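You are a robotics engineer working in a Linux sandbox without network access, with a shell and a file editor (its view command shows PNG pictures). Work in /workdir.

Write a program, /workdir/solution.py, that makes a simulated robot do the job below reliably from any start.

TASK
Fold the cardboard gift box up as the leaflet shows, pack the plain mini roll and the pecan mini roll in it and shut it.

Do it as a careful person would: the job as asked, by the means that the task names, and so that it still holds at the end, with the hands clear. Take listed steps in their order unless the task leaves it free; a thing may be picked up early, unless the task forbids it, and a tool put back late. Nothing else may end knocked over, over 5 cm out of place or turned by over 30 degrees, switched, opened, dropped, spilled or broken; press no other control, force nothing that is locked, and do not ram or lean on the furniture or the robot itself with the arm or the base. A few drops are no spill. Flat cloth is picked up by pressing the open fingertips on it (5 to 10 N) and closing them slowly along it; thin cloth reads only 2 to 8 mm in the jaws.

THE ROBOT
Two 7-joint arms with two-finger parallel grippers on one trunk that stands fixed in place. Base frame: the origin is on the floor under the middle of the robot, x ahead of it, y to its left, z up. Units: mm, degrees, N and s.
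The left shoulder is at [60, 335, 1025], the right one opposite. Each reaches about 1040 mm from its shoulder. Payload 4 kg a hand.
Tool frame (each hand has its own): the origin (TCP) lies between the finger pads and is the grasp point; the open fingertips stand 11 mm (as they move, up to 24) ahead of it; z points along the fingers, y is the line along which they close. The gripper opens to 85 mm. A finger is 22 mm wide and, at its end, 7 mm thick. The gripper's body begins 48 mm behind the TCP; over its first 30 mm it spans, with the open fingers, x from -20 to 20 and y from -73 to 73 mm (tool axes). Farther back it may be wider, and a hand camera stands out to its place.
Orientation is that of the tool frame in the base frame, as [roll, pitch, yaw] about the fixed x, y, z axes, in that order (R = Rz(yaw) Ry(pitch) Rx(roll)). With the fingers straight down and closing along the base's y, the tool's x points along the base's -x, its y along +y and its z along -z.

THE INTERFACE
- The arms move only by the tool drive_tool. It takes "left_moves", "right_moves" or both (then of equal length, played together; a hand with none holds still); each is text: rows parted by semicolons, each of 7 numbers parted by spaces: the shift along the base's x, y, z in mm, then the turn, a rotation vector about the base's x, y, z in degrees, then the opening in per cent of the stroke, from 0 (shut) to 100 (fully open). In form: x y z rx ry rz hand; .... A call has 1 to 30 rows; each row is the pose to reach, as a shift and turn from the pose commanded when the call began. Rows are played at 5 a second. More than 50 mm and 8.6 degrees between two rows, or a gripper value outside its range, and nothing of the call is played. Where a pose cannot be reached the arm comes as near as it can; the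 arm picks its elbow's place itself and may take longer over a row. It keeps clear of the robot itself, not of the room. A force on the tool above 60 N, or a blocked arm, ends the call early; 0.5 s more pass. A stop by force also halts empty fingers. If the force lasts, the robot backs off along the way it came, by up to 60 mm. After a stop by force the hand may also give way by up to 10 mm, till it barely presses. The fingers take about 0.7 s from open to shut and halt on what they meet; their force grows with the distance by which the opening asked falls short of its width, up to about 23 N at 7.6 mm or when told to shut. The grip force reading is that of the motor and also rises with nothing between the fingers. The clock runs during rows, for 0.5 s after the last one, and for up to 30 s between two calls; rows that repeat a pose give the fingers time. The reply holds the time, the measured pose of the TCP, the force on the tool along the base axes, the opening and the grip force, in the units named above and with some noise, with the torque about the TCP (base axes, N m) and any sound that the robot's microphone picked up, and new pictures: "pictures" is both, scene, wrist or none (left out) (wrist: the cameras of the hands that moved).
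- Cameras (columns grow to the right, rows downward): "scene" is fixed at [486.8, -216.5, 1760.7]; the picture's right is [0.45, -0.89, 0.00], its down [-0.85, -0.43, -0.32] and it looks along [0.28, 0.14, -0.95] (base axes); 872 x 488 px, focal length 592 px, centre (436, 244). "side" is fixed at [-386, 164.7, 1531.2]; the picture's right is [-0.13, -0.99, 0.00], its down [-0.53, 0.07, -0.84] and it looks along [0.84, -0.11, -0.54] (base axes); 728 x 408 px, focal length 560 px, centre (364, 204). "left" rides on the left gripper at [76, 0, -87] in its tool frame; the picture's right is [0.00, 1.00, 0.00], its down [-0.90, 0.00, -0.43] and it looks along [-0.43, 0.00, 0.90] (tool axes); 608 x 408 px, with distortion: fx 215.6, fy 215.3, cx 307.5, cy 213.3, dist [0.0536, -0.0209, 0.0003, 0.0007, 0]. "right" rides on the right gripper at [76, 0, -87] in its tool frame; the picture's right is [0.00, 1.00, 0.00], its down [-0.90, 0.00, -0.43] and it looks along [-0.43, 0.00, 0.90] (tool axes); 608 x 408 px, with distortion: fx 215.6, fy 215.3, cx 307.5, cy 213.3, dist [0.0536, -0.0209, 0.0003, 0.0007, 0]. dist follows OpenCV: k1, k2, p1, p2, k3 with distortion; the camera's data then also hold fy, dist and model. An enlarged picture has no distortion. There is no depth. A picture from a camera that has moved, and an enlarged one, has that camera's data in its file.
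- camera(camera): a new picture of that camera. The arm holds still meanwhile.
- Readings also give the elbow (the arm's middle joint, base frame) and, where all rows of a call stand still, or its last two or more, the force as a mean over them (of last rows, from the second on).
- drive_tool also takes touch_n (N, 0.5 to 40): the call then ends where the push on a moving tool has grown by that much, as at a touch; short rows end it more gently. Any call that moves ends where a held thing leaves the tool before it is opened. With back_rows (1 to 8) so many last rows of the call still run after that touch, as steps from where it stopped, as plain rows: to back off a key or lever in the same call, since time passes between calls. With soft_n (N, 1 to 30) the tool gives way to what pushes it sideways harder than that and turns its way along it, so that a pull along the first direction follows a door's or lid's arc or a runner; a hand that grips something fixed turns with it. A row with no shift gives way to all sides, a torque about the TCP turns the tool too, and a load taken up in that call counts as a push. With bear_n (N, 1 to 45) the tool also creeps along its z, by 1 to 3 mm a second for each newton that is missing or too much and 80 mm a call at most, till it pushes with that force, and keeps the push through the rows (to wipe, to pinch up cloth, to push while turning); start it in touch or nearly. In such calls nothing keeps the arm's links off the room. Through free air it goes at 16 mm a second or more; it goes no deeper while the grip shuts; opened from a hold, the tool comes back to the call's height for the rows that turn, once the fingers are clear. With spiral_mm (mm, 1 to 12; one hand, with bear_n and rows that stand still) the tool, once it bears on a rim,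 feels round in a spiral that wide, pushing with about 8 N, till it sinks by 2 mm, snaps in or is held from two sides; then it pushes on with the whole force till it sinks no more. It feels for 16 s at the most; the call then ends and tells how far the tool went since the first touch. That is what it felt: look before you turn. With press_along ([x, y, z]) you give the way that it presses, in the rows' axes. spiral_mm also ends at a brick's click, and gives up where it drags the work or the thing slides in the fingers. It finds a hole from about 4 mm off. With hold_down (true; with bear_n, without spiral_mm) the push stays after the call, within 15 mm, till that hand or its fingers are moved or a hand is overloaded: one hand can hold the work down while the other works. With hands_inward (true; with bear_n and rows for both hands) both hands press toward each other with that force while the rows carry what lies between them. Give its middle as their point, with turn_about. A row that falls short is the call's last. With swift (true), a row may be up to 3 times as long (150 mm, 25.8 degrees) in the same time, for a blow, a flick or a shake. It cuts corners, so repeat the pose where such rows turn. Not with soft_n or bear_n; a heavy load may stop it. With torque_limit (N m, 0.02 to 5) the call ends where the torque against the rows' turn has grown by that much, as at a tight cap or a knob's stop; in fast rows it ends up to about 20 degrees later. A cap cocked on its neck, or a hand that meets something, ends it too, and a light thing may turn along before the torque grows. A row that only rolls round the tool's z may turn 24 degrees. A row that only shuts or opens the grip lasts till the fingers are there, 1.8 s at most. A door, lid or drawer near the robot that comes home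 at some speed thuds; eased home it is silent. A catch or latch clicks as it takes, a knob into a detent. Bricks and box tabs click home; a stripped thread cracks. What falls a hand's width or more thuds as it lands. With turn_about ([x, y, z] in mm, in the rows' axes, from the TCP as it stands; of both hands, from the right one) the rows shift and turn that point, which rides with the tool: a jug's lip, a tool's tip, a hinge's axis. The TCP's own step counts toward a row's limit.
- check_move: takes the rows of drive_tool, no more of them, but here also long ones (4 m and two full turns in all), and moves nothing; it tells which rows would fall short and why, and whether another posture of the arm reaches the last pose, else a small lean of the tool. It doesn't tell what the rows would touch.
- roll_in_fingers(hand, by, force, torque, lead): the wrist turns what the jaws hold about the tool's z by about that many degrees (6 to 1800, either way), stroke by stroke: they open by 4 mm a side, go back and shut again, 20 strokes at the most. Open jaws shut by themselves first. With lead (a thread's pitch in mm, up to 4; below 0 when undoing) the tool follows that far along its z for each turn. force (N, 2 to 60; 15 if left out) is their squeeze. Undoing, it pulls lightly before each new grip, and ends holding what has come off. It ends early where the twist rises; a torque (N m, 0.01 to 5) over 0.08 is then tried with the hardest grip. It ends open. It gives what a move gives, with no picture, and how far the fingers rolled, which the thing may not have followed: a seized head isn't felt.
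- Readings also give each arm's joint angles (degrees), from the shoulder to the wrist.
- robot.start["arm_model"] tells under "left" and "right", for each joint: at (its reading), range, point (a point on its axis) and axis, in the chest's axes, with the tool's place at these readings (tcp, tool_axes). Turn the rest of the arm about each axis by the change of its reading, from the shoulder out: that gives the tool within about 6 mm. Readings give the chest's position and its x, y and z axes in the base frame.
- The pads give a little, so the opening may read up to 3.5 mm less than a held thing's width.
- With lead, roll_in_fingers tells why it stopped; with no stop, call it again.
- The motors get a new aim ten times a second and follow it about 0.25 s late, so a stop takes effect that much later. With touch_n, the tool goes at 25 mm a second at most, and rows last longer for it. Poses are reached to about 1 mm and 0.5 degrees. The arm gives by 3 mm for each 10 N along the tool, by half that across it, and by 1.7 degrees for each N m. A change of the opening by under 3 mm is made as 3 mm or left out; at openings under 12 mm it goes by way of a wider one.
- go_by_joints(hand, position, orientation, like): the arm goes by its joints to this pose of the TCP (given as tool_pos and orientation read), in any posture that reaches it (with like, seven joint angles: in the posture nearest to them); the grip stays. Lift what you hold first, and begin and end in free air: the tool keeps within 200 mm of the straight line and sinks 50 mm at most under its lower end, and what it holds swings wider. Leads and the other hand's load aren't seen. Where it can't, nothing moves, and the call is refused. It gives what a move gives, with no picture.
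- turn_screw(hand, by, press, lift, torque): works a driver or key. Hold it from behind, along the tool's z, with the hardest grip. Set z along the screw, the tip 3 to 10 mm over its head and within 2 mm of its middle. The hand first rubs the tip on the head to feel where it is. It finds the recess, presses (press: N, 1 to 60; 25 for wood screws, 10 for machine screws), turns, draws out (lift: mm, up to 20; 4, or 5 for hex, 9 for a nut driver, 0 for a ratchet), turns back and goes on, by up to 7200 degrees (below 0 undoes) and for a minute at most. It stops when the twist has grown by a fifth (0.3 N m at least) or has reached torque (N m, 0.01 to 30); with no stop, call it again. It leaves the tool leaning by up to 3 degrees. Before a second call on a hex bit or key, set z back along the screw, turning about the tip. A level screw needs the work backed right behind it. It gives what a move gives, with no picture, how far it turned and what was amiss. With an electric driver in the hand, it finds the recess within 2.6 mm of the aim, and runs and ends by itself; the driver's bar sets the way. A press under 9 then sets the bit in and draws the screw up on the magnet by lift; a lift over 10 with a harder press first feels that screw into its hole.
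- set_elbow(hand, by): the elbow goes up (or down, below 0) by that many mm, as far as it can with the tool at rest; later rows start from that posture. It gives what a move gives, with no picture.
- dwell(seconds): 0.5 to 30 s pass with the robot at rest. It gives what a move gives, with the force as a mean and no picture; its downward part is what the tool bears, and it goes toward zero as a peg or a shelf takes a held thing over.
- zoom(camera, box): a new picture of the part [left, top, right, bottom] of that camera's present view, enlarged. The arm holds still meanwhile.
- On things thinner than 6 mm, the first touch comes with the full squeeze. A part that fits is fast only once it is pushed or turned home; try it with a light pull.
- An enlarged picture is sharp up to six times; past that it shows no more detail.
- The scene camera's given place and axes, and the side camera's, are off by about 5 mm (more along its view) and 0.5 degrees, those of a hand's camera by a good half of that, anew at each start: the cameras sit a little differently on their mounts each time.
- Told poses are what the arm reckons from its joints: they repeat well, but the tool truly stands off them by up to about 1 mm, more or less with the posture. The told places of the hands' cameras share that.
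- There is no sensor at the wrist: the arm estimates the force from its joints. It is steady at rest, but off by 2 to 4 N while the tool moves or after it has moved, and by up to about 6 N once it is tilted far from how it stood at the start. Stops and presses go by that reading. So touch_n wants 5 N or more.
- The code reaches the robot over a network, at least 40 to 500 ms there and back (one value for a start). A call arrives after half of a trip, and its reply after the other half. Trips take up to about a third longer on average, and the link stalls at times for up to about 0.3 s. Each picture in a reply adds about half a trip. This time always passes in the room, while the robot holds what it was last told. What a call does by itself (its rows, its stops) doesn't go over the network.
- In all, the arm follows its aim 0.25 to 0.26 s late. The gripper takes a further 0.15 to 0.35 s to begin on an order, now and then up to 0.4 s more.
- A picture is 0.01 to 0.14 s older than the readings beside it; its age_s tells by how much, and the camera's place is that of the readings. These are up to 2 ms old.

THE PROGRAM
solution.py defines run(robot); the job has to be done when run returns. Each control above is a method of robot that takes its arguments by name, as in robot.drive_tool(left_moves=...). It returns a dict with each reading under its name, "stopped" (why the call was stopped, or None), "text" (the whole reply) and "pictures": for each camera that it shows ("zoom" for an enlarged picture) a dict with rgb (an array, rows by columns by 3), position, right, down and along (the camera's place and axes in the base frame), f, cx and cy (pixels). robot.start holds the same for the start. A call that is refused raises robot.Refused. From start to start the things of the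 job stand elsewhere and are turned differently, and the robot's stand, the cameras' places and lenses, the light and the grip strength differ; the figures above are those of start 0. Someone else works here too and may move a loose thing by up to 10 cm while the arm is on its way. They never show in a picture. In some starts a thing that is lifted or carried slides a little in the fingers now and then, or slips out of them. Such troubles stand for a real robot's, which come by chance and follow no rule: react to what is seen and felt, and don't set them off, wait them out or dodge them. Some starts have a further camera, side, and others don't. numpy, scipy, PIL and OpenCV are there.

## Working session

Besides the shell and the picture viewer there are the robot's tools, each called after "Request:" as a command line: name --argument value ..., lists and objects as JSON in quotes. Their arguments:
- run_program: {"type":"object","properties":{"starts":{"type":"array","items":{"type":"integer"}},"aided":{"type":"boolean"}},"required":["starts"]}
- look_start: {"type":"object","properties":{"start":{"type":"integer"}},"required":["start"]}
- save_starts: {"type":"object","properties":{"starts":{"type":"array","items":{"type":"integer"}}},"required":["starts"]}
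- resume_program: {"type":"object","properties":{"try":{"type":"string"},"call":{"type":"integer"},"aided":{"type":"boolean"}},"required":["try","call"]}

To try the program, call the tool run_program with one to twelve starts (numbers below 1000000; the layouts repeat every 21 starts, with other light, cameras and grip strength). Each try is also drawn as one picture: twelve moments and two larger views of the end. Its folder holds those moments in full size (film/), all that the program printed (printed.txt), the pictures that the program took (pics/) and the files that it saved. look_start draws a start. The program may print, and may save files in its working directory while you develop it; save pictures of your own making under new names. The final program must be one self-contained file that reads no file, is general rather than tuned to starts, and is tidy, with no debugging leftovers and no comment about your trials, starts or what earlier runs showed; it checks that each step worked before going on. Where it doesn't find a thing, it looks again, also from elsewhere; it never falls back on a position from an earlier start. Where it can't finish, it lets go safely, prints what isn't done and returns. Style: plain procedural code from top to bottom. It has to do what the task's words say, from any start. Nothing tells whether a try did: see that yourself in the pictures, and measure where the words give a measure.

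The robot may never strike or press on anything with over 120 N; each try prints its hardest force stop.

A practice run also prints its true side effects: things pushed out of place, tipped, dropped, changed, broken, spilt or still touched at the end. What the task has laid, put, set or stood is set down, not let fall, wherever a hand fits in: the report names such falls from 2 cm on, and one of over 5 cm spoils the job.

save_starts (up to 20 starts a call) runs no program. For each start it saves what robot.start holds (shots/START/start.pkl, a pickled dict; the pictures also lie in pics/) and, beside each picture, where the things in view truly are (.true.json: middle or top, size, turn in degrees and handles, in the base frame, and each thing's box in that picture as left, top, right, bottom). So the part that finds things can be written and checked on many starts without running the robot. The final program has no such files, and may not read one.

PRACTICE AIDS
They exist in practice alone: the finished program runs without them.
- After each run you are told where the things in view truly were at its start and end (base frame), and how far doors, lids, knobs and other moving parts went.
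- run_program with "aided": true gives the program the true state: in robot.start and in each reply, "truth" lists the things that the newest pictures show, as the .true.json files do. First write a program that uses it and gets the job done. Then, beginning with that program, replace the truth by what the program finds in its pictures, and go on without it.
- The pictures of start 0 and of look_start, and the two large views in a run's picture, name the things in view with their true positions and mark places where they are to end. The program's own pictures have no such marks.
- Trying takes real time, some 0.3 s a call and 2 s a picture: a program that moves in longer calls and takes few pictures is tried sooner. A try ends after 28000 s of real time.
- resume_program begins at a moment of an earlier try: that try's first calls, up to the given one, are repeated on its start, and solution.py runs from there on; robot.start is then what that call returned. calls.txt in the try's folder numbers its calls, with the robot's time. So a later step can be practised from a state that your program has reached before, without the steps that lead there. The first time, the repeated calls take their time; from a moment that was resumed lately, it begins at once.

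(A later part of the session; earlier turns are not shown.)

```bash
cd /workdir; cat lib/d_sight.py
```

```text
# ---------------------------------------------------------------- looking closely

# The line of sight, in the tool frame, about which a hand's camera sees most past the fingers.
SIGHT = aim((76, 0, -87), (-0.22, 0, 1), Y)


def look_at(point, distance, hands=HANDS, unlike=(), wide=None):
    """View a point with a hand's camera, held otherwise than for some earlier views and with its width one way."""
    options = []
    for hand, lean, spin in itertools.product(hands, (0, 15, 30, 45), range(0, 360, 30)):
        pose = (shift(*point) @ turn(np.cross(Z, SHOULDER[hand] - point), lean) @ turn(Z, spin)
                @ aim((0, 0, distance), -Z, Y) @ np.linalg.inv(SIGHT))
        cost = strain(hand, [pose], STROKE, obstacles()) + lean / 25
        cost += np.linalg.norm((pose - state["aim"][hand])[:3, 3]) / 600
        cost += 0 if wide is None else 1.5 * (1 - abs(pose[:3, 1] @ wide))
        cost += sum(4 * max(0, 0.3 + view["axes"][0] @ pose[:3, 1]) for view in unlike)
        options.append((cost, hand, pose))
    for _, hand, pose in sorted(options, key=lambda option: option[0])[:4]:
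        try:
            travel(hand, pose, STROKE)
            return look(hand)
        except Trouble:
            continue
    raise Trouble("no camera gets a view of the work")


def hulls(view, box, folds):
    """The outline of each panel in a view."""
    return [hull(view, carry(box @ panel_pose(name, folds), [(x, y, z) for x, y in PANELS[name][3] for z in (0, CARD)]))
            for name in PANELS]


def not_table(view):
    """For each pixel: down to -1 where it shows the table, and up to 1 where it shows something else."""
    return (np.clip((-0.13 - view["blue"]) / 0.06, -1, 1) * (view["clear"] > 0.99)).astype(np.float32)


def evidence(view):
    """For each pixel: up to 1 where it shows card in front of open table, and down to -1 where it shows the table."""
    if "evidence" not in view:
        rows, columns = np.indices(view["clear"].shape)
        spots = onto_table(view, np.dstack([*((np.dstack([columns, rows]) - view["centre"]) / view["f"]).transpose(2, 0, 1),
                                            np.ones(rows.shape)]) @ view["axes"])
        ground = (look_up("inside", spots) > 8) & (look_up("free", spots) > 12)
        ground &= painted(ground.shape, hull(view, carry(flat_pose(*state["leaflet"]), LEAFLET * 1.1))) == 0
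        card = not_table(view)
        view["evidence"] = np.where(card < 0, card, card * (view["blue"] > -0.45) * ground)
    return view["evidence"]


def grain(view):
    """About how many millimetres of the table a pixel spans."""
    return (view["position"][2] - TABLE) / view["f"]


def overlap(views, box, folds):
    """How much card less how much table, in square centimetres, the carton's silhouette covers in some views."""
    return sum(covered(evidence(view), *hulls(view, box, folds)) * (grain(view) / 10) ** 2 for view in views)


NEIGHBOURS = np.mgrid[-1:2, -1:2, -1:2].reshape(3, -1).T


def displaced(views, box):
    """Whether some views are explained clearly better by a carton that stands a little aside."""
    scores = [overlap(views, flat_pose(*place), state["folds"]) for place in place_of(box) + NEIGHBOURS * (12, 12, 4)]
    return max(scores) > overlap(views, box, state["folds"]) + 5


def seek_carton(views):
    """The pose, some way round the last one, in which the carton's silhouette best covers the card in some views."""
    def score(place):
        return overlap(views, flat_pose(*place), state["folds"])

    starts = place_of(state["box"]) + np.mgrid[-120:121:40, -120:121:40, -40:41:20].reshape(3, -1).T
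    return flat_pose(*max((refine(score, start, (16, 16, 6)) for start in sorted(starts, key=score)[-2:]),
                          key=lambda fit: fit[0])[1])


def merit(views, box, folds):
    """How well some views are explained by a carton, less how far its folds are from those expected."""
    return overlap(views, box, folds) - sum(abs(angle - fold(name)) for name, angle in folds.items()) / 40


def scan_folds(views, box):
    """The folds that best explain some views, trying each group of free panels at all angles."""
    groups = [("back wall", "lid"), ("flap",), ("left wing",), ("right wing",), ("front wall", "inner wall")]
    tray = [("wall top", "inner wall")] + [(name,) for name in TRAY if "side" in name or "ear" in name]
    folds = state["folds"]
    for group in groups + tray:
        if group in tray and locked(folds):
            break
        options = [{**folds, **dict(zip(group, angles))} for angles in itertools.product(range(0, 101, 10), repeat=len(group))]
        best = max(options, key=lambda option: merit(views, box, option))
        if merit(views, box, best) > merit(views, box, folds) + 1.5:
            folds = best
    return folds


def beyond(polygon, pixels):
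    """How far pixels lie outside a convex outline."""
    sides = np.roll(polygon, -1, 0) - polygon
    normals = sides[:, ::-1] * (1, -1) / (np.linalg.norm(sides, axis=1, keepdims=True) + 1e-9)
    return (pixels @ normals.T - (polygon * normals).sum(1)).max(1)


def edge_points(name):
    """Points along a panel's edges on both its faces, and the way each edge runs."""
    corners, points, runs = np.array(PANELS[name][3], float), [], []
    for first, second in zip(corners, np.roll(corners, 1, 0)):
        count = max(1, int(np.linalg.norm(second - first) / 5))
        for part, z in itertools.product((np.arange(count) + 0.5) / count, (0, CARD)):
            points.append((*(first + part * (second - first)), z))
            runs.append((*unit(second - first), 0))
    return np.array(points), np.array(runs)


EDGES = {name: edge_points(name) for name in PANELS}
EDGE_OWNERS = np.concatenate([[k] * len(EDGES[name][0]) for k, name in enumerate(PANELS)])


def edges_at(box, folds, onward=0):
    return np.concatenate([carry(box @ panel_pose(name, folds), points + onward * runs)
                           for name, (points, runs) in EDGES.items()])


def silhouette(view, box, folds):
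    """The edge points on the carton's silhouette in a view: their numbers, pixels and outward normals."""
    (pixels, depths), ahead = project(view, edges_at(box, folds)), project(view, edges_at(box, folds, 1))[0]
    outlines = hulls(view, box, folds)
    normals = (ahead - pixels)[:, ::-1] * (1, -1) / (np.linalg.norm(ahead - pixels, axis=1, keepdims=True) + 1e-9)
    middles = np.array([polygon.mean(0) for polygon in outlines])[EDGE_OWNERS]
    normals *= np.sign(((pixels - middles) * normals).sum(1, keepdims=True))
    clearance = np.min([beyond(polygon, pixels + gap * normals) - gap for polygon in outlines for gap in (1, 4)], 0)
    chosen = np.flatnonzero((clearance > -0.4) & (depths > 40) & (sample(view["clear"], pixels[None])[0] > 0.99))
    return chosen, pixels[chosen], normals[chosen]


def match_edges(view, box, folds, reach):
    """The silhouette's points near which card meets table: their numbers, that pixel, and their normals."""
    chosen, pixels, normals = silhouette(view, box, folds)
    if not len(chosen):
        return chosen, pixels, normals
    offsets = np.arange(-reach - 3, reach + 3.1, 0.5)
    lines = pixels[:, None] + offsets[:, None] * normals[:, None]
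    blue, clear = sample(view["blue"], lines), sample(view["clear"], lines) > 0.99
    level = np.clip(np.percentile(blue, 20), -0.45, -0.2) / 2
    table, card = (np.cumsum(clear & side, 1) for side in (blue > level, blue <= level))
    steps = (table[:, 12:] - table[:, 6:-6] == 6) & (card[:, 6:-6] - card[:, :-12] == 6)
    nearest = np.where(steps, abs(offsets[6:-6]), np.inf).argmin(1)
    found, good = pixels + (offsets[6:-6][nearest, None] + 0.25) * normals, steps.any(1)
    return chosen[good], found[good], normals[good]


def agreement(view, box, folds):
    """The share of the silhouette that a view bears out, of the part about which it tells anything."""
    _, pixels, normals = silhouette(view, box, folds)
    gap = max(3.5, 3 / grain(view))
    inner, outer = sample(evidence(view), np.array([pixels - gap * normals, pixels + gap * normals]))
    right, wrong = (outer < -0.5) & (inner > 0), (inner < -0.5) | (outer > 0.5)
    return right.sum() / (right.sum() + wrong.sum() + 3)


def fit_carton(views, box, folds, doubts, slack=20, cameras=()):
    """Fit the carton's silhouette to views: its pose, the folds that are in doubt by so many degrees, and the
    errors of some cameras."""
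    start = np.r_[place_of(box), [folds.get(name, 0) for name in doubts], [0] * 6 * len(cameras)]
    spread = np.r_[slack, slack, slack / 3, list(doubts.values()), [3, 3, 4, 0.35, 0.35, 0.35] * len(cameras)]

    def unpack(values):
        errors = dict(zip(cameras, values[3 + len(doubts):].reshape(-1, 6)))
        return (flat_pose(*values[:3]), {**folds, **dict(zip(doubts, values[3:]))},
                [corrected(view, errors[view["camera"]]) for view in views] if cameras else views, errors)

    def misses(values, matches):
        box, folds, views, _ = unpack(values)
        points = edges_at(box, folds)
        return np.concatenate([((project(view, points[chosen])[0] - found) * normals).sum(1)
                               for view, (chosen, found, normals) in zip(views, matches)])

    values = start
    for reach in (14, 10, 7, 5, 4, 3):
        now = unpack(values)
        matches = [match_edges(view, *now[:2], reach) for view in now[2]]
        for _ in range(2):
            errors = misses(values, matches)
            slopes = np.column_stack([(misses(values + step, matches) - errors) * 100 for step in np.eye(len(start)) / 100])
            weighted = slopes.T / (1 + (4 * errors / reach) ** 2) / 9
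            values = values - np.linalg.solve(weighted @ slopes + np.diag(spread ** -2.0),
                                              weighted @ errors + (values - start) / spread ** 2)
    return unpack(values)


def doubts(folds, degrees):
    """How far each fold may be off; those of a locked tray, and those not yet made, hardly at all."""
    return {name: degrees if abs(folds.get(name, 0)) > 8 and not (locked(folds) and name in TRAY) else 1
            for name in PANELS if name != "base"}


def recognise(scene, close):
    """Work out from two views how the carton stands and is folded. Tells whether they bear that out."""
    views, boxes, fits = [scene, close], [state["box"]], []
    if displaced(views, state["box"]):
        boxes += list(seek_carton(views) @ np.array([shift(y=y) for y in (0, -30, 30)]))
    for box in boxes:
        box = fit_carton([close], box, state["folds"], doubts(state["folds"], 4), slack=4)[0]
        folds = scan_folds(views, box)
        fits.append(fit_carton([close], box, folds, doubts(folds, 8))[:2])
    box, folds = max(fits, key=lambda fit: merit(views, *fit))
    sure = agreement(close, box, folds) > 0.8
    state.update(box=box, folds=folds if sure else state["folds"])
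    return sure


# ---------------------------------------------------------------- finding the rolls
# A roll's frame lies at its middle, with x along it.

# Each roll's paper band: its tint and half its width.
BANDS = {"plain": ((0.25, -0.29), 16), "pecan": ((0.0, -0.62), 14)}
BOARD = 8.0
BOARD_TOP = np.array([(x, y, BOARD) for x in range(-160, 161, 40) for y in (-35, 35)])
SKIN_X, SKIN_ANGLE = (part.ravel() for part in np.meshgrid(np.arange(-61, 62, 2), np.radians(np.arange(0, 360, 10))))
SKIN_NORMALS = np.c_[0 * SKIN_X, np.cos(SKIN_ANGLE), np.sin(SKIN_ANGLE)]
SKIN = SKIN_NORMALS * ROLL / 2 + np.outer(SKIN_X, X)


def roll_marks(view, name):
    """For each pixel, from -1 to 1: how like a roll's band (with its white print) it is, and how like its cake.

    The cake's pale underside, which has the colour of the board, counts a little.
    """
    if name not in view:
        like = {kind: np.clip((0.22 - np.linalg.norm(view["tint"] - tint, axis=2)) / 0.08, -1, 1)
                for kind, (tint, _) in BANDS.items()}
        band = np.maximum(like[name], np.minimum(like["plain"], 0))
        cake = np.interp(view["tint"] @ (1, -1), (0.6, 0.82, 1.2, 1.5), (-1, 0.3, 0.3, 1))
        view[name] = [(mark * (view["clear"] > 0.99)).astype(np.float32) for mark in (band, cake)]
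    return view[name]


def roll_match(view, name, roll):
    """How well a roll's band and its cake, each 1 at best, are seen where a pose puts them."""
    points = carry(roll, SKIN)
    rays = view["position"] - points
    facing = np.maximum((SKIN_NORMALS @ roll[:3, :3].T * rays).sum(1) / np.linalg.norm(rays, axis=1), 0)
    pixels, banded = project(view, points)[0][None], abs(SKIN_X) < BANDS[name][1]
    return np.array([np.average(sample(mark, pixels)[0], weights=facing * part + 1e-9)
                     for mark, part in zip(roll_marks(view, name), (banded, ~banded))])


def fit_roll(view, name, roll, height):
    """The pose, near a given one and so high over the table, that best fits a roll in a view."""
    def posed(place):
        return shift(z=height + ROLL[2] / 2) @ flat_pose(*place)

    return posed(refine(lambda place: roll_match(view, name, posed(place)).sum(), place_of(roll), (4, 4, 4))[1])


def spot_roll(view, name):
    """The pose of a roll that a view shows anywhere on the table, or None."""
    band, cake = (cv2.blur(sample(mark, project(view, MAP + ROLL[2] * Z)[0]), (3, 3)) for mark in roll_marks(view, name))
    spots = MAP[(band > 0) & (distance_to(cake > 0.2) < 30) & (state["inside"] > 0)][:1500]
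    if not len(spots):
        return None
    poses = np.concatenate([flat_pose(*spots[:, :2].T, yaw) for yaw in range(0, 180, 10)])
    middle, *ends = (sample(mark, cells(carry(poses, [(x, y, 0) for x in places for y in (-9, 0, 9)]))).mean(1)
                     for mark, places in ((band, (-6, 6)), (cake, (-50, -38, -26)), (cake, (26, 38, 50))))
    roll = fit_roll(view, name, poses[np.argmax(middle + np.min(ends, 0) + np.mean(ends, 0))], BOARD)
    beside = carry(roll, [(x, y, -ROLL[2] / 2) for x in range(-50, 51, 10) for y in (-27, 27)])
    if in_tray(roll):
        roll = fit_roll(view, name, roll, CARD)
    elif np.mean(sample(view["blue"], project(view, beside)[0][None]) < -0.2) < 0.75:
        roll = fit_roll(view, name, roll, 0)
    around = carry(roll, [(x, y, 0) for x in (-75, -50, -25, 0, 25, 50, 75) for y in ((-12, 12) if abs(x) > 60 else (-32, 32))])
    alone = np.mean(sample(evidence(view), project(view, around)[0][None]) < -0.5) > 0.4
    return roll if (roll_match(view, name, roll) > (0.35, -0.1 if alone or in_tray(roll) else 0.3)).all() else None


def in_tray(roll):
    """Whether a roll lies with both its ends inside the carton's walls."""
    ends = carry(np.linalg.inv(state["box"]) @ roll, [(-ROLL[0] / 2, 0, 0), (ROLL[0] / 2, 0, 0)])
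    return bool((abs(ends[:, :2]) < (84, 50)).all())


def on_board(roll):
    return roll[2, 3] > TABLE + ROLL[2] / 2 + BOARD - 1


def note_roll(name, roll):
    """Remember where a roll lies: in the carton, or where the hands and the carton have to keep off it."""
    state["blocks"].pop(name, None)
    state["packed"].pop(name, None)
    if in_tray(roll):
        state["packed"][name] = np.linalg.inv(state["box"]) @ roll
    else:
        state["blocks"][name] = (roll, -ROLL / 2, ROLL / 2)
        corners = carry(roll, ROLL / 2 * [(-1, -1, 0), (-1, 1, 0), (1, 1, 0), (1, -1, 0)])
        state["free"] = np.minimum(state["free"], distance_to(painted(MAP.shape, cells(corners))))


def map_rolls(views):
    """Note each roll as the first of some views that shows it has it."""
    for name in BANDS:
        for view in views:
            roll = spot_roll(view, name)
            if roll is not None:
                note_roll(name, roll)
                break


# ---------------------------------------------------------------- keeping track

def table_views():
    """Views of the table, one after another: from the fixed cameras, and then from the hands."""
    let_go()
    for camera in sorted(set(state["robot"].start["pictures"]) - set(HANDS)):
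        yield look(camera)
    for x, y in itertools.product((500, 800), (-150, 200, -500)):
        with suppress(Trouble):
            yield look_at(np.array([x, y, TABLE]), 450)


def calibrate():
    """Learn from views of the flat blank how the cameras really sit. Tells whether the views agree."""
    views = []
    for hand in HANDS:
        own = []
        for distance in (340, 250, 180):
            with suppress(Trouble):
                own.append(look_at(carry(state["box"], (0, 45, 0)), distance, [hand], own))
        park(hand)
        views += own
    state["box"] = seek_carton(views)
    box, _, views, errors = fit_carton([*views, look("scene")], state["box"], {}, {}, cameras=(*HANDS, "scene"))
    if min(agreement(view, box, {}) for view in views) < 0.75:
        return False
    state.update(box=box, lenses=errors)
    return True


def survey():
    """Map the room, and set the cameras right."""
    map_room([as_view(picture, camera) for camera, picture in state["robot"].start["pictures"].items()])
    for _ in range(3):
        views = []
        for view in table_views():
            views.append(view)
            if map_room(views):
                map_rolls(views)
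                if calibrate():
                    return
                break
    raise Trouble("the flat blank is not to be found")


def inspect():
    """With the hands off it, find out how the carton stands and is folded, and where the other things are."""
    closes = []
    for _ in range(4):
        let_go()
        scene = look("scene")
        box = seek_carton([scene]) if displaced([scene], state["box"]) else state["box"]
        rim = rim_points(state["folds"], 30)
        closes.append(look_at(carry(box, (rim.min(0) + rim.max(0)) / 2), 300, unlike=closes[-1:], wide=box[:3, 1]))
        if recognise(scene, closes[-1]):
            map_things([scene])
            map_rolls([closes[-1], scene] if locked(state["folds"]) else [scene])
            return
    raise Trouble("the carton is not to be recognised")


def glance(hand):
    """Correct the carton's pose by a hand's camera, and make sure that it has not been moved."""
    views = [look(hand), look("scene")]
    box = fit_carton(views[:1], state["box"], state["folds"], doubts(state["folds"], 3), slack=4)[0]
    if displaced(views, box):
        raise Trouble("the carton is not where it was")
    state["box"] = box


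def find_roll(name):
    """Look for a roll from afar and then from close by."""
    for view in table_views():
        roll = spot_roll(view, name)
        if roll is not None:
            roll = spot_roll(look_at(roll[:3, 3], 230), name)
        if roll is not None:
            note_roll(name, roll)
            return roll
    raise Trouble("the %s roll is not to be found" % name)


def find_board(*guesses):
    """The pose of the serving board, near one of some guesses."""
    views = []
    for _ in range(3):
        views.append(look_at(np.mean(guesses, 0)[:3, 3], 320, unlike=views[-1:], wide=guesses[0][:3, 0]))
        weights = not_table(views[-1])

        def shape(place):
            return hull(views[-1], carry(flat_pose(*place), BOARD_TOP))

        area, place = max((refine(lambda place: covered(weights, shape(place)), place_of(guess), (24, 24, 8), 5)
                           for guess in guesses), key=lambda fit: fit[0])
        if area > 0.7 * cv2.contourArea(shape(place)):
            return flat_pose(*place)
    raise Trouble("the serving board is not to be found")


def check_roll(name, roll, hand):
    """A roll's pose as the hand over it sees it, if it has not been moved."""
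    view = look(hand)
    seen = fit_roll(view, name, roll, roll[2, 3] - TABLE - ROLL[2] / 2)
    if (roll_match(view, name, seen) < (0.3, -0.1)).any() or np.linalg.norm(place_of(np.linalg.inv(roll) @ seen)) > 14:
        raise Trouble("the %s roll is not where it was" % name)
    return seen
```

```bash
cd /workdir; cat lib/e_plan.py lib/h_main.py
```

```text
# ---------------------------------------------------------------- who does what, and where
# A stroke is a list of (pose in the box frame, opening); a way of doing a step is a list of strokes.

def rim_points(folds, spacing):
    """Points along the edges of all the panels."""
    points = []
    for name in PANELS:
        corners = outline(name, folds)
        points += [np.linspace(a, b, 1 + int(np.linalg.norm(b - a) / spacing), endpoint=False)
                   for a, b in zip(corners, np.roll(corners, 1, 0))]
    return np.concatenate(points)


def above(pose, height):
    """The same pose with its fingertips at least at a height over the table."""
    return shift(z=max(0, height - carry(pose, (0, 0, tip(0)))[2])) @ pose


def hover(pose):
    return above(pose, carton_top() + 35)


def fingertip(point, azimuth, lean, roll):
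    """The pose in which the shut fingers rest on a point with their lower edge, and lean towards an azimuth."""
    edge = PAD / 2 if roll % 180 == 0 else 7
    return shift(*point) @ turn(Z, azimuth) @ turn(Y, lean) @ aim((-edge, 0, tip(0)), -Z, Y) @ turn(Z, roll)


def holds(points, *stages, azimuths=range(0, 360, 30), rolls=(0, 180)):
    """Poses (box frame) in which a shut fingertip presses on one of the points and clears the card, as it is folded
    now or at each of some stages."""
    card = cKDTree(np.concatenate([rim_points({**state["folds"], **stage}, 6) for stage in stages or [{}]]))
    poses = [fingertip(*choice) for choice in itertools.product(points, azimuths, (30, 45), rolls)]
    return [[pose] for pose in poses if (card.query(carry(pose, HAND_BALLS[2:, :3]))[0] - HAND_BALLS[2:, 3]).min() > 2]


def both_rolls(ways):
    """Each way as it is, and with the hand rolled half round."""
    return [[[(pose @ roll, opening) for pose, opening in stroke] for stroke in way]
            for way in ways for roll in (np.eye(4), HALF_TURN)]


def leaning(way, degrees):
    """A way with the hand leaning along the box's x, about its fingertips."""
    return [[(turn(Y, degrees, carry(pose, (0, 0, tip(opening)))) @ pose, opening) for pose, opening in stroke]
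            for stroke in way]


def sketch(way):
    """A few poses, with their openings, that stand for a whole way."""
    steps = [(hover(way[0][0][0]), way[0][0][1])]
    for stroke in way:
        steps += [stroke[k] for k in np.unique(np.linspace(0, len(stroke) - 1, 2 + len(stroke) // 6).astype(int))]
    return [np.array(part) for part in zip(*steps, (hover(steps[-1][0]), steps[-1][1]))]


def footing(boxes, ground, folds):
    """What it costs for the carton to stand at each pose: off other things, with the ground points on the table."""
    free = look_up("free", carry(boxes, rim_points(folds, 30))).min(-1)
    inside = look_up("inside", carry(boxes, [(x, y, 0) for x, y in ground + PANELS["base"][3]])).min(-1)
    return shortfall((free - 2) / 25) + shortfall((inside + 5) / 20)


def placings():
    """The carton's pose and others that it could be given, with a first guess of what getting there costs."""
    x, y, yaw = place_of(state["box"])
    if handles():
        grid = np.mgrid[250:875:25, -550:575:25, 0:360:15]
    else:
        grid = np.mgrid[x - 210:x + 211:15, y - 210:y + 211:15, yaw:yaw + 0.5]
    places = np.vstack([(x, y, yaw), grid.reshape(3, -1).T])
    costs = (2 if handles() else 4) + np.hypot(places[:, 0] - x, places[:, 1] - y) / 300 + abs(wrapped(places[:, 2] - yaw)) / 150
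    costs[0] = 0
    return flat_pose(*places.T), costs


def crowding(hand, runs, poses, openings, count=None):
    """What it costs for the other arm to be at each of its runs of poses while a hand is at its own."""
    gaps = arm_gap(balls(OTHER[hand], runs)[..., :count, :], balls(hand, poses, openings)[..., :count, :])
    return shortfall((gaps - 8) / 50)


def best_help(hand, box, runs, beside, first):
    """The cost and the run of poses with which the other hand best helps a hand that is at some poses."""
    costs = strain(OTHER[hand], box @ runs)
    good = costs < IMPOSSIBLE
    if good.any():
        costs[good] += crowding(hand, box @ runs[good, first:], box @ beside[0], beside[1])
    return costs.min(), runs[costs.argmin(), 1:]


def choose(ways, presses, then, ground, hands):
    """The cheapest plan: where the carton stands and how it gets there, who works, which way, and who helps how."""
    boxes, costs = placings()
    costs += footing(boxes, ground, state["folds"])
    boxes, costs = boxes[costs < IMPOSSIBLE], costs[costs < IMPOSSIBLE]
    sketches, helps, options = [sketch(way) for way in ways], [[] for _ in ways], []
    for k, way in enumerate(ways):
        floor = 0
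        for runs, beside, first in [(presses, sketches[k], 1)] * bool(presses) + [
                (runs, way[stroke][-1], 0) for runs, stroke in then]:
            runs = np.array([[hover(run[0]), *run] for run in runs])
            tight = crowding("left", runs[:, first:], *beside, len(HAND_BALLS))
            helps[k].append((runs[tight < IMPOSSIBLE], beside, first))
            floor += tight.min()
        for hand in hands:
            bounds = costs + floor + joint_strain(hand, boxes[:, None] @ sketches[k][0])
            options += [(bounds[n], n, hand, k) for n in np.flatnonzero(bounds < IMPOSSIBLE)]
    best, slides = {"cost": IMPOSSIBLE + 4}, {}
    for bound, n, hand, k in sorted(options)[:8000]:
        if bound >= best["cost"] - 0.5:
            break
        parts, chosen = [costs[n], strain(hand, boxes[n] @ sketches[k][0], sketches[k][1])], []
        for task in helps[k]:
            if max(parts) < IMPOSSIBLE and sum(parts) < best["cost"]:
                cost, run = best_help(hand, boxes[n], *task)
                parts.append(cost)
                chosen.append(run)
        if max(parts) < IMPOSSIBLE and sum(parts) < best["cost"]:
            if n not in slides:
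                slides[n] = (0, None) if np.allclose(boxes[n], state["box"]) else best_slide(boxes[n])
            if slides[n][0] < IMPOSSIBLE and sum(parts) + slides[n][0] < best["cost"]:
                best = {"cost": sum(parts) + slides[n][0], "slide": slides[n][1], "hand": hand, "way": ways[k],
                        "runs": chosen, "box": boxes[n], "parts": parts}
    if "hand" not in best:
        raise Trouble("there is no place where the hands can do this")
    return best


# ---------------------------------------------------------------- moving the carton

def pinch_at(point, across):
    """Fingers down, with their tips at a point and closing along a direction."""
    return aim(point, -Z, across) @ shift(z=-tip(0))


def handles():
    """Poses (box frame) in which a hand can hold a side wall."""
    return [turn(X, lean, np.array([0, 0, 26.0])) @ pinch_at((84 * s, 0, 26), X) @ turn(Z, roll)
            for side, s in SIDES.items() if fold(side + " side") > 75
            for lean in (0, 25, -25) for roll in (0, 180)]


def best_slide(goal):
    """The cost and the (hand, grasp, poses of the carton) of the best way to slide the carton to a pose."""
    start = place_of(state["box"])
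    spin = wrapped(yaw_of(goal) - start[2])
    grasps = np.array(handles() or [turn(Z, roll) @ aim((0, 20, CARD + tip(STROKE)), -Z, Y) for roll in range(0, 360, 60)])
    rim = rim_points(state["folds"], 20)
    least = min(10, look_up("free", carry(np.array([state["box"], goal]), rim)).min() - 3)
    spots = sorted(start[:2] + np.mgrid[-240:241:60, -240:241:60].reshape(2, -1).T,
                   key=lambda spot: np.linalg.norm(spot - start[:2]) + np.linalg.norm(spot - goal[:2, 3]))
    best = (IMPOSSIBLE, None)
    for spot, angle in itertools.product([None, *spots], (spin, spin - 360 * np.sign(spin))):
        end = np.array([*goal[:2, 3], start[2] + angle])
        stops = [start, end] if spot is None else [start, np.r_[spot, start[2]], np.r_[spot, end[2]], end]
        places = np.concatenate([np.linspace(a, b, 2 + int(np.linalg.norm((b - a) / (25, 25, 6))))[1:]
                                 for a, b in zip(stops, stops[1:])])
        boxes = flat_pose(*np.vstack([start, places]).T)
        cost = len(places) / 100
        if cost > best[0] - 0.5 or look_up("inside", carry(boxes, [(0, 30, 0)])).min() < 25 \
                or look_up("free", carry(boxes, rim)).min() < least:
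            continue
        for hand in HANDS:
            costs = cost + strain(hand, boxes[np.linspace(0, len(places), 8).astype(int)] @ grasps[:, None], 30)
            if costs.min() < best[0]:
                best = (costs.min(), (hand, grasps[costs.argmin()], boxes))
    return best


def slide(hand, grasp, boxes):
    """Slide the carton over the table, by a wall or, while it has none, under two fingertips."""
    walled, opening = bool(handles()), 18 if locked(state["folds"]) else 38
    park(OTHER[hand])
    arrive(hand, grasp, opening if walled else STROKE)
    work(hand, shift(z=6) @ grasp, grasp)
    if walled:
        pinch(hand, "the wall")
    move(hand, *boxes @ shift(z=1.5 if walled else -5) @ grasp, step=30 if walled else 12)
    state["box"] = boxes[-1]
    if walled:
        work(hand, grasp)
        grip(hand, opening)
    inspect()


# ---------------------------------------------------------------- working on the carton

def work(hand, *poses, **options):
    """Move a hand through poses given in the box frame."""
    move(hand, *[state["box"] @ pose for pose in poses], **options)


def play(hand, *strokes):
    for stroke in strokes:
        work(hand, *[pose for pose, _ in stroke], opening=[opening for _, opening in stroke])
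        say('stroke', hand)


def pinch(hand, what):
    """Shut the fingers, and make sure that there is card between them."""
    grip(hand, 0)
    if width(hand) < 1.2:
        raise Trouble("the fingers missed " + what)


def arrive(hand, pose, opening):
    """Bring a hand over a pose in the box frame, and look again at where the carton is."""
    travel(hand, state["box"] @ hover(pose), opening)
    state["busy"].add(hand)
    glance(hand)
    work(hand, hover(pose))


def press_on(hand, pose, newtons):
    """Hold the carton down with a fingertip. Tells whether it has found a footing."""
    arrive(hand, pose, 0)
    work(hand, shift(z=6) @ pose)
    unloaded, spot = force(hand)[2], measured(hand)[:2, 3]
    work(hand, shift(z=-newtons / 4) @ pose, step=5)
    for _ in range(4):
        lack = newtons - (force(hand)[2] - unloaded)
        if lack < 4:
            break
        nudge(hand, (*np.clip(spot - measured(hand)[:2, 3], -3, 3), -min(lack / 2, 6)), step=3)
    state["holder"] = hand
    return force(hand)[2] - unloaded > 8


def arrange(ways, presses=(), then=(), ground=(), hands=HANDS):
    """Plan a step, and put the carton where it can be done."""
    for _ in range(5):
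        plan = choose(ways, presses, then, list(ground), hands)
        print('PLAN %.1f' % plan['cost'], np.array(plan['parts']), plan['hand'], plan['box'][:2, 3].round(), round(float(yaw_of(plan['box']))), 'slide' * (plan['slide'] is not None))
        if plan["slide"] is None:
            return plan
        slide(*plan["slide"])
    raise Trouble("the carton does not go where it is needed")


def prepare(ways, presses=(), newtons=0, ground=(), then=()):
    """Arrange a step, set the holding hand down and bring the working one up.

    Each of then is a choice of runs for the other hand, and the stroke after which it makes one of them.
    """
    plan = arrange(both_rolls(ways), presses, then, ground)
    hand, way = plan["hand"], plan["way"]
    park(hand if presses else OTHER[hand])
    if presses:
        press_on(OTHER[hand], plan["runs"][0][0], newtons)
    arrive(hand, *way[0][0])
    return hand, way, *plan["runs"][1:]


def withdraw(hand):
    """Raise a hand until its fingertips are over the carton's top, and park it."""
    lack = TABLE + carton_top() + 25 - carry(state["aim"][hand], (0, 0, tip(0)))[2]
    if lack > 0 and hand in state["busy"]:
        with suppress(Trouble):
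            nudge(hand, lack * Z)
    state["busy"].discard(hand)
    if hand == state["holder"]:
        state["holder"] = None
    park(hand)


def let_go():
    """Take both hands off the carton, the holding one last."""
    for hand in sorted(HANDS, key=lambda hand: (hand not in state["busy"], hand == state["holder"])):
        withdraw(hand)


# ---------------------------------------------------------------- the job

def steps_left():
    """What the carton, as it was last seen, still needs, in the leaflet's order: words, a function, its arguments."""
    steps = [(fold(side + " side") > 70, "raise the %s side" % side, raise_side, side) for side in SIDES]
    steps += [(fold("%s %s ear" % (side, end)) > 65, "turn in the %s %s ear" % (side, end), fold_ear, side, end)
              for end in ("front", "back") for side in SIDES]
    steps += [(fold("front wall") > 12, "raise the front wall", start_strip, "front wall"),
              (fold("wall top") + fold("inner wall") > 30, "bend the inner wall", crease_end, "front wall", 20, 20),
              (locked(state["folds"]), "lock the front wall", lock_front),
              (fold("back wall") > 12, "raise the back wall", start_strip, "back wall")]
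    steps += [(fold(side + " wing") > (70 if fold("flap") > 40 else 90), "fold in the %s wing" % side, fold_wing, side) for side in SIDES]
    steps += [(fold("flap") > 40, "fold in the flap", crease_end, "back wall", 22, 35)]
    steps += [(name in state["packed"], "pack the %s roll" % name, pack_roll, name) for name in BANDS]
    steps += [(min(map(fold, LID)) > 72 and fold("back wall") + fold("lid") > 168, "shut the lid", shut_lid),
              ("board" not in state, "put the serving board back", return_board)]
    return [step for done, *step in steps if not done]


def back_off():
    """After a step has gone wrong, open the fingers where they stand and draw them back."""
    for hand in sorted(state["busy"], key=lambda hand: hand == state["holder"]):
        state["aim"][hand] = measured(hand)
        with suppress(Trouble):
            if hand != state["holder"]:
                grip(hand, np.clip(width(hand) + 12, 0 if hand in state["loads"] else 60, STROKE))
            state["loads"].pop(hand, None)
            nudge(hand, -30 * state["aim"][hand][:3, 2], step=10)


def begin(robot):
    state.clear()
    state.update(robot=robot, reply=dict(robot.start), clicks=0, busy=set(), holder=None, loads={},
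                 lenses={}, whites={}, blocks=dict(MAST), folds={}, packed={})
    state["aim"] = {hand: measured(hand) for hand in HANDS}
    state["opening"] = {hand: min(STROKE, width(hand)) for hand in HANDS}


def fold_and_pack():
    """Take the first step that is still needed and look at what came of it, until none is left."""
    attempts = Counter()
    while steps_left():
        words, step, *arguments = steps_left()[0]
        attempts[words] += 1
        if attempts[words] > 4:
            raise Trouble("the hands cannot " + words)
        try:
            step(*arguments)
        except Trouble as trouble:
            print("Could not %s: %s." % (words, trouble))
            back_off()
        inspect()


def run(robot):
    begin(robot)
    try:
        survey()
        fold_and_pack()
    except (Trouble, robot.Refused) as trouble:
        print("Giving up: %s. Not done: %s." % (trouble, "; ".join(step[0] for step in steps_left())))
        with suppress(robot.Refused):
            back_off()
    with suppress(Trouble, robot.Refused):
        let_go()
```

```bash
cd /workdir; cat lib/f_ops.py
```

```text
# ---------------------------------------------------------------- folding
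# Folded card springs back by about two fifths, so each panel is bent past its place and kept there a while.

def jaws(outer, inner, z):
    """Fingers down, with the faces of their pads at two places along the box and their tips at a height."""
    return aim((0, (outer + inner) / 2, z + tip(inner - outer)), -Z, Y), inner - outer


def placed(pose, strokes):
    return [[(pose @ part, opening) for part, opening in stroke] for stroke in strokes]


def raise_side(side):
    """Lift a side off the table by its edge with one pad, and bend it over."""
    name, s, length, peak = side + " side", SIDES[side], 49.3, 156

    def pad_at(reach, height, opening=70):
        pose = shift(s * (84 + reach), 0, height) @ turn(Y, 3.5 * s) @ aim((0, 0, 0), -Z, s * X)
        return pose @ shift(0, -opening / 2, -tip(opening)), opening

    def pad_on(angle, opening=70, back=0):
        cos, sin = np.cos(np.radians(angle)), np.sin(np.radians(angle))
        radius = length if angle < 90 else length - 11
        below = np.interp(angle, [30, 60, 80], [4, 8, 11]) if angle < 90 else 0
        return pad_at(radius * cos + 1.5 * sin - 1 + back, 1.5 + radius * sin - 1.5 * cos - below, opening)

    start = fold(name)
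    hand, (down, up, upright, over, away) = prepare([[
        [pad_at(length + 7, 6), pad_at(length + 7, -1.5), pad_at(length, -1.5)] if start < 25
        else [pad_at(length + 7, 8), pad_at(length * np.cos(np.radians(start)), length * np.sin(np.radians(start)) - 10)],
        [pad_on(angle) for angle in np.linspace(np.clip(start, 50, 75), 75, 4)],
        [pad_on(angle) for angle in (87, 95, 102)],
        [pad_on(104, opening) for opening in np.linspace(65, 15, 11)]
        + [pad_on(angle, 15) for angle in np.linspace(110, peak, 6)],
        [pad_on(angle, 15) for angle in np.linspace(peak, 100, 4)] + [pad_at(1, length + 8, 15)]]],
        holds([(-45 * s, 0, CARD), (-25 * s, 45, CARD), (-25 * s, -45, CARD)]), 28, [(145 * s, 15), (145 * s, -15)])
    box, anchor = state["box"], measured(OTHER[hand])[:2, 3]
    inward = -s * box[:3, 0]
    for rise in (32, 24) if start < 8 else (24,) if start < 25 else ():
        play(hand, down[:1])
        work(hand, *[pose for pose, _ in down[1:]], step=4)
        move(hand, *[shift(z=z) @ state["aim"][hand] for z in [0, 0, 0, 0, 0, 2, *range(4, rise, 3)]],
             bear_n=15, press_along=inward.tolist())
        say('bear', hand)
        state["aim"][hand] = shift(*(4 * inward)) @ state["aim"][hand]
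    if start >= 25:
        play(hand, down)
    for stroke in (up, upright, over):
        state["box"] = shift(*(measured(OTHER[hand])[:2, 3] - anchor)) @ box
        play(hand, stroke)
        if stroke is not over:
            state["aim"][hand] = measured(hand)
    call("dwell", seconds=5)
    play(hand, away)
    state["folds"].update({name: 87, name.replace("side", "front ear"): -12, name.replace("side", "back ear"): -12})


def fold_ear(side, end):
    """Pinch an ear and turn it in."""
    s, e = SIDES[side], 1 if end == "back" else -1
    crease = np.array([84 * s, 58.2 * e, 0])

    def on_ear(angle, opening=0, outward=0):
        return turn(Z * s * e, angle, crease) @ pinch_at(crease + (outward * s, 36 * e, 33), X), opening

    hand, (close, over, back) = prepare([[
        [on_ear(0, *step) for step in np.linspace((56, 14), (12, 1), 7)] + [on_ear(0, 12)],
        [on_ear(angle) for angle in np.linspace(0, 150, 20)],
        [on_ear(angle) for angle in np.linspace(150, 88, 9)] + [on_ear(88, 24)] * 3]],
        holds([(0, -130 * e, CARD), (-30 * s, -20 * e, CARD)]), 20, [(0, -130 * e)])
    play(hand, close)
    pinch(hand, "the ear")
    play(hand, over)
    call("dwell", seconds=4)
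    play(hand, back)
    state["folds"]["%s %s ear" % (side, end)] = 88


# The two long strips: the way they lie, and how far their last crease and their edge are from the base.
STRIPS = {"front wall": (np.eye(4), 55.6, 101.9), "back wall": (HALF_TURN, 162.1, 204.3)}
STRIP_FOOT = np.array([0, -61.6, CARD / 2])


def start_strip(wall):
    """Take the tray by its other end and tip it, so that the table bends a strip up far enough to get under it."""
    side, _, length = STRIPS[wall]
    places = (-48, 48) if wall == "front wall" else (0, -35, 35)
    ways = [placed(side, [[(pinch_at((x, 58, 22), Y), 34)],
                          [(turn(X, angle, STRIP_FOOT * [1, 1, 0]) @ pinch_at((x, 58, 22), Y), 0)
                           for angle in np.linspace(0, 50, 10)]]) for x in places]
    ground = [tuple(carry(side, (x, -55 - length, 0))[:2]) for x in (-40, 40)]
    hand, (down, tipping) = prepare(ways, ground=ground)
    play(hand, down)
    pinch(hand, "the tray")
    play(hand, tipping)
    call("dwell", seconds=4)
    play(hand, tipping[::-1] + down * 3)
    state["folds"][wall] = 20


def stand_up(wall, depth):
    """Strokes that push a strip upright with one pad and pinch it, so far below its edge."""
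    side, _, length = STRIPS[wall]

    def behind_edge(angle, back=0, opening=42):
        y, z = -60.6 - back - length * np.cos(np.radians(angle)), length * np.sin(np.radians(angle))
        pose, opening = jaws(y, y + opening, z - np.interp(angle, (20, 40, 70, 89), (15, 22, 22, 15)))
        return turn(X, np.interp(angle, (20, 70), (30, 0)), np.array([0, y, z])) @ pose, opening

    start = fold(wall)
    return placed(side, [
        [behind_edge(start, 28, 64)] + [behind_edge(angle, 0, opening) for angle, opening in np.linspace((start, 60), (89, 42), 12)],
        [jaws(-63.1, -63.1 + gap, length - below) for gap, below in np.linspace((38, 16), (15, 24), 4)]
        + [jaws(-63.1, -48.1, length - below) for below in np.linspace(24, depth, 4)]
        + [(jaws(-61.6, -61.6, length - depth)[0], 15)]])


def crease_end(wall, low, tilt):
    """Stand a strip up, pinch its last panel and bend that in by swinging the strip out under it."""
    side, radius, length = STRIPS[wall]
    hinge = STRIP_FOOT + radius * Z

    def pinched(angle, lean, opening=0):
        way = carry(turn(X, 90 - angle, STRIP_FOOT), hinge) - hinge
        return shift(*way) @ turn(X, -lean, hinge) @ jaws(-61.6, -61.6, length - 28)[0], opening

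    way = stand_up(wall, 28) + placed(side, [
        [pinched(*step) for step in np.linspace((90, 0), (low, tilt), 14)],
        [pinched(*step) for step in np.linspace((low, tilt), (44, tilt - 20), 5)] + [pinched(44, tilt - 20, 48)] * 3
        + [(pinched(44, tilt - 20)[0] @ shift(z=-34), 48)]])
    points = [(0, 48, CARD), (0, 55, CARD)] if wall == "front wall" else [(x, -22, CARD) for x in (0, -40, 40)]
    presses = holds(points, {}, {wall: 95}) if wall == "back wall" else holds(points)
    hand, (up, close, over, back) = prepare([placed(shift(x), way) for x in (-25, 25)], presses, 28)
    play(hand, up, close)
    pinch(hand, "the " + wall)
    play(hand, over)
    call("dwell", seconds=4)
    play(hand, back)
    state["folds"].update({wall: 44, "inner wall" if wall == "front wall" else "flap": tilt + 24})


def seat_tabs(hand, top):
    """With one hand's jaws on the rolled-over wall and the other pressing on its top, push till both tabs click."""
    clamp, clicks = state["aim"][hand], state["clicks"]
    withdraw(OTHER[hand])
    for _ in range(5):
        move(hand, *[measured(hand)] * 3, shift(z=6) @ clamp, opening=13)
        if press_on(OTHER[hand], top, 28):
            say('press', OTHER[hand], hand)
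            pinch(hand, "the front wall")
            move(hand, shift(z=-20) @ clamp, step=1.3, may_stop=True)
            call("dwell", seconds=2)
            say('shut', OTHER[hand], hand)
            move(hand, measured(hand))
        if state["clicks"] >= clicks + 2:
            return grip(hand, 30)
        say('again', OTHER[hand], hand)
        state["holder"] = None
        work(OTHER[hand], hover(top))
        pinch(hand, "the front wall")
    raise Trouble("the tabs do not click home")


def lock_front():
    """Roll the inner wall over the ears between the jaws, and seat its tabs in the base."""
    def on_face(front, top, inner, radius, outer=None):
        folds = {"front wall": front, "wall top": top, "inner wall": inner}
        point = carry(panel_pose("inner wall", folds), (0, -117.2 - radius, 0))
        face = point[1] + 1 - 3.5 * (1 + np.clip((180 - front - top - inner) / 20, -1, 1))
        return jaws(face - 48 if outer is None else outer, face, point[2])

    def from_outside(front, lean, back=0):
        _, y, z = carry(panel_pose("front wall", {"front wall": front}), (0, -98, 0)) - back * Y
        return turn(X, lean, np.array([0, y, z])) @ jaws(y, y + 42, z)[0], 42

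    start = fold("front wall")
    if fold("wall top") + fold("inner wall") < 75:
        way = [[on_face(start - 14, 0, 44, 33)] + [on_face(front, 3, 50, 33) for front in np.linspace(start, 90, 6)],
               [on_face(90, *step) for step in np.linspace((5, 60, 33), (11, 95, 36), 5)]]
    else:
        way = [[from_outside(start, 40, 26)] + [from_outside(front, 40) for front in np.linspace(start, 90, 6)],
               [from_outside(90, lean) for lean in np.linspace(40, 0, 6)]]
    way += [[on_face(90, *step) for step in np.linspace((12, 103, 37, -72), (13, 135, 42, -63), 7)],
            [jaws(-63, -63 + gap, z) for gap, z in np.linspace((24, 17), (14, 15), 4)] + [(jaws(-57, -57, 15)[0], 0)] * 4]
    rolled = {"front wall": 90, "wall top": 86, "inner wall": 94}
    tops = holds([(x, -57, 55) for x in (-55, 55)], rolled, azimuths=(0, 25, 155, 180, 205, 335), rolls=(90, 270))
    hand, way, (top,) = prepare([placed(shift(x), way) for x in (40, -40)], holds([(0, 48, CARD), (0, 55, CARD)]), 30,
                                then=[(tops, -1)])
    play(hand, *way)
    state["folds"].update(rolled)
    try:
        seat_tabs(hand, top)
    except Trouble:
        state["folds"].update({"front wall": 50, "wall top": 36, "inner wall": 68})
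        raise


def fold_wing(side):
    """One hand stands the lid up and clamps it while the other pushes a wing in."""
    s = SIDES[side]

    def pushing(angle, lean, clear=0):
        cos, sin = np.cos(np.radians(angle)), np.sin(np.radians(angle))
        normal, pose = np.array([s * sin, cos, 0]), turn(X, lean[1]) @ turn(Y, s * lean[0]) @ aim((0, 0, 0), -Z, Y)
        clear += CARD / 2 + abs(normal @ pose[:3, :2]) @ (PAD / 2, 7)
        radius = np.interp(angle, (0, 90, 170), (38, 31, 28))
        point = np.array([79.5 * s, 61.7, 120]) + radius * np.array([s * cos, -sin, 0]) + clear * normal
        return shift(*point) @ pose @ shift(z=-tip(0))

    pushes = [[pose @ roll for pose in [pushing(0, lean, 14 + lean[1] / 2)] + [pushing(angle, lean) for angle in np.linspace(0, 175, 14)]]
              for lean in ((30, 0), (45, 0), (25, 25), (40, 25), (15, 10)) for roll in (np.eye(4), HALF_TURN)]
    ways = [leaning(stand_up("back wall", 59), lean) for lean in (0, -15 * s)]
    for way in ways:
        easing = [turn(X, -angle, STRIP_FOOT * [1, -1, 1]) @ way[-1][-1][0] for angle in np.linspace(0, 34, 6)]
        way.append([(pose, 0) for pose in easing] + [(easing[-1], 44)] * 3 + [(easing[-1] @ shift(z=-74), 44)])
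    presses = holds([(x, -22, CARD) for x in (0, 40 * s)], {}, {"back wall": 95})
    hand, (up, close, back), push = prepare(ways, presses, 24, then=[(pushes, 1)])
    play(hand, up, close)
    pinch(hand, "the lid")
    nudge(hand, -2 * Z)
    state["folds"]["back wall"] = 90
    withdraw(OTHER[hand])
    travel(OTHER[hand], state["box"] @ hover(push[0]), 0)
    state["busy"].add(OTHER[hand])
    work(OTHER[hand], *push[:7]); say('mid', OTHER[hand], hand)
    work(OTHER[hand], *push[7:]); say('first', OTHER[hand], hand)
    nudge(OTHER[hand], np.clip(given(hand) - given(OTHER[hand]), -8, 8) * (1, 1, 0), step=4)
    call("dwell", seconds=5); say('peak', OTHER[hand], hand)
    work(OTHER[hand], *push[:6:-1])
    state["folds"][side + " wing"] = 96
    withdraw(OTHER[hand])
    play(hand, back)
    state["folds"]["back wall"] = 44


def shut_lid():
    """With the jaws astride the lid's edge, push the lid over, tuck its flap in and press it home."""
    def on_card(panel, radius, back, slope, flap=0):
        pose = panel_pose(panel, {"back wall": back, "lid": 180 - back - slope, "flap": flap})
        return carry(pose, (0, PANELS[panel][1][1] + radius, 0))

    def behind(back, slope, lean, opening, off=0):
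        angle = np.radians(min(slope, 90 + lean))
        point = on_card("lid", 113, back, slope) + (0, off + 15 * np.cos(angle), -15 * np.sin(angle))
        return turn(X, -lean, point) @ jaws(point[1] - opening, point[1], point[2])[0], opening

    def on_flap(back, slope, flap, opening):
        _, y, z = on_card("flap", 26, back, slope, flap)
        return jaws(y, y + opening, z)

    def on_lid(back, slope, front, lean=0):
        hinge = on_card("lid", 0, back, slope)
        point = np.array([0, front + 64, hinge[2] + (hinge[1] - front - 64) * np.tan(np.radians(slope))])
        return turn(X, -lean, point) @ jaws(front, *point[1:])[0], 64

    start, bent = fold("back wall"), fold("lid")
    way = [[behind(start, 180 - start - bent, 20, 66, 24)]
           + [behind(*step, 20, 62) for step in np.linspace((start, 180 - start - bent), (86, 84), 9)],
           [behind(*step, 62) for step in np.linspace((88, 78, 20), (90, 48, 24), 6)] + [behind(90, 48, 24, 38)] * 3,
           [behind(90, *step, 38) for step in np.linspace((47, 18), (42, 0), 4)],
           [on_flap(*step) for step in np.linspace((88, 39, 62, 42), (85, 34, 72, 64), 6)],
           [on_flap(*step, 64) for step in np.linspace((83, 32, 76), (83, 23, 109), 9)],
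           [on_lid(*step) for step in np.linspace((83, 21, -41.5), (85, 15, -45), 3)],
           [on_lid(*step) for step in np.linspace((85, 12, -50, 0), (90, -2.3, -60, 7), 6)]]
    corners = [[shift(x * s, -63, 52) @ turn(X, 22) @ turn(Y, s * aside) @ aim((-7 * s, -3, tip(0)), -Z, X) @ roll]
               for s in (-1, 1) for x in (40, 50) for aside in (30, 42) for roll in (np.eye(4), HALF_TURN)]
    hand, way = prepare([placed(shift(x), way) for x in (30, -30)], corners, 24)
    unloaded = force(hand)
    for stroke in way:
        for first in range(0, len(stroke), 3):
            play(hand, stroke[first:first + 3]); say('   holder', OTHER[hand])
            if np.linalg.norm(force(hand) - unloaded) > 26:
                raise Trouble("the lid sticks")
    state["folds"].update({"back wall": 90, "lid": 90, "flap": 90})
    call("dwell", seconds=4); say('held', hand)
    nudge(hand, 15 * Z); say('up', hand)
    call('dwell', seconds=5); say('later', hand)
```

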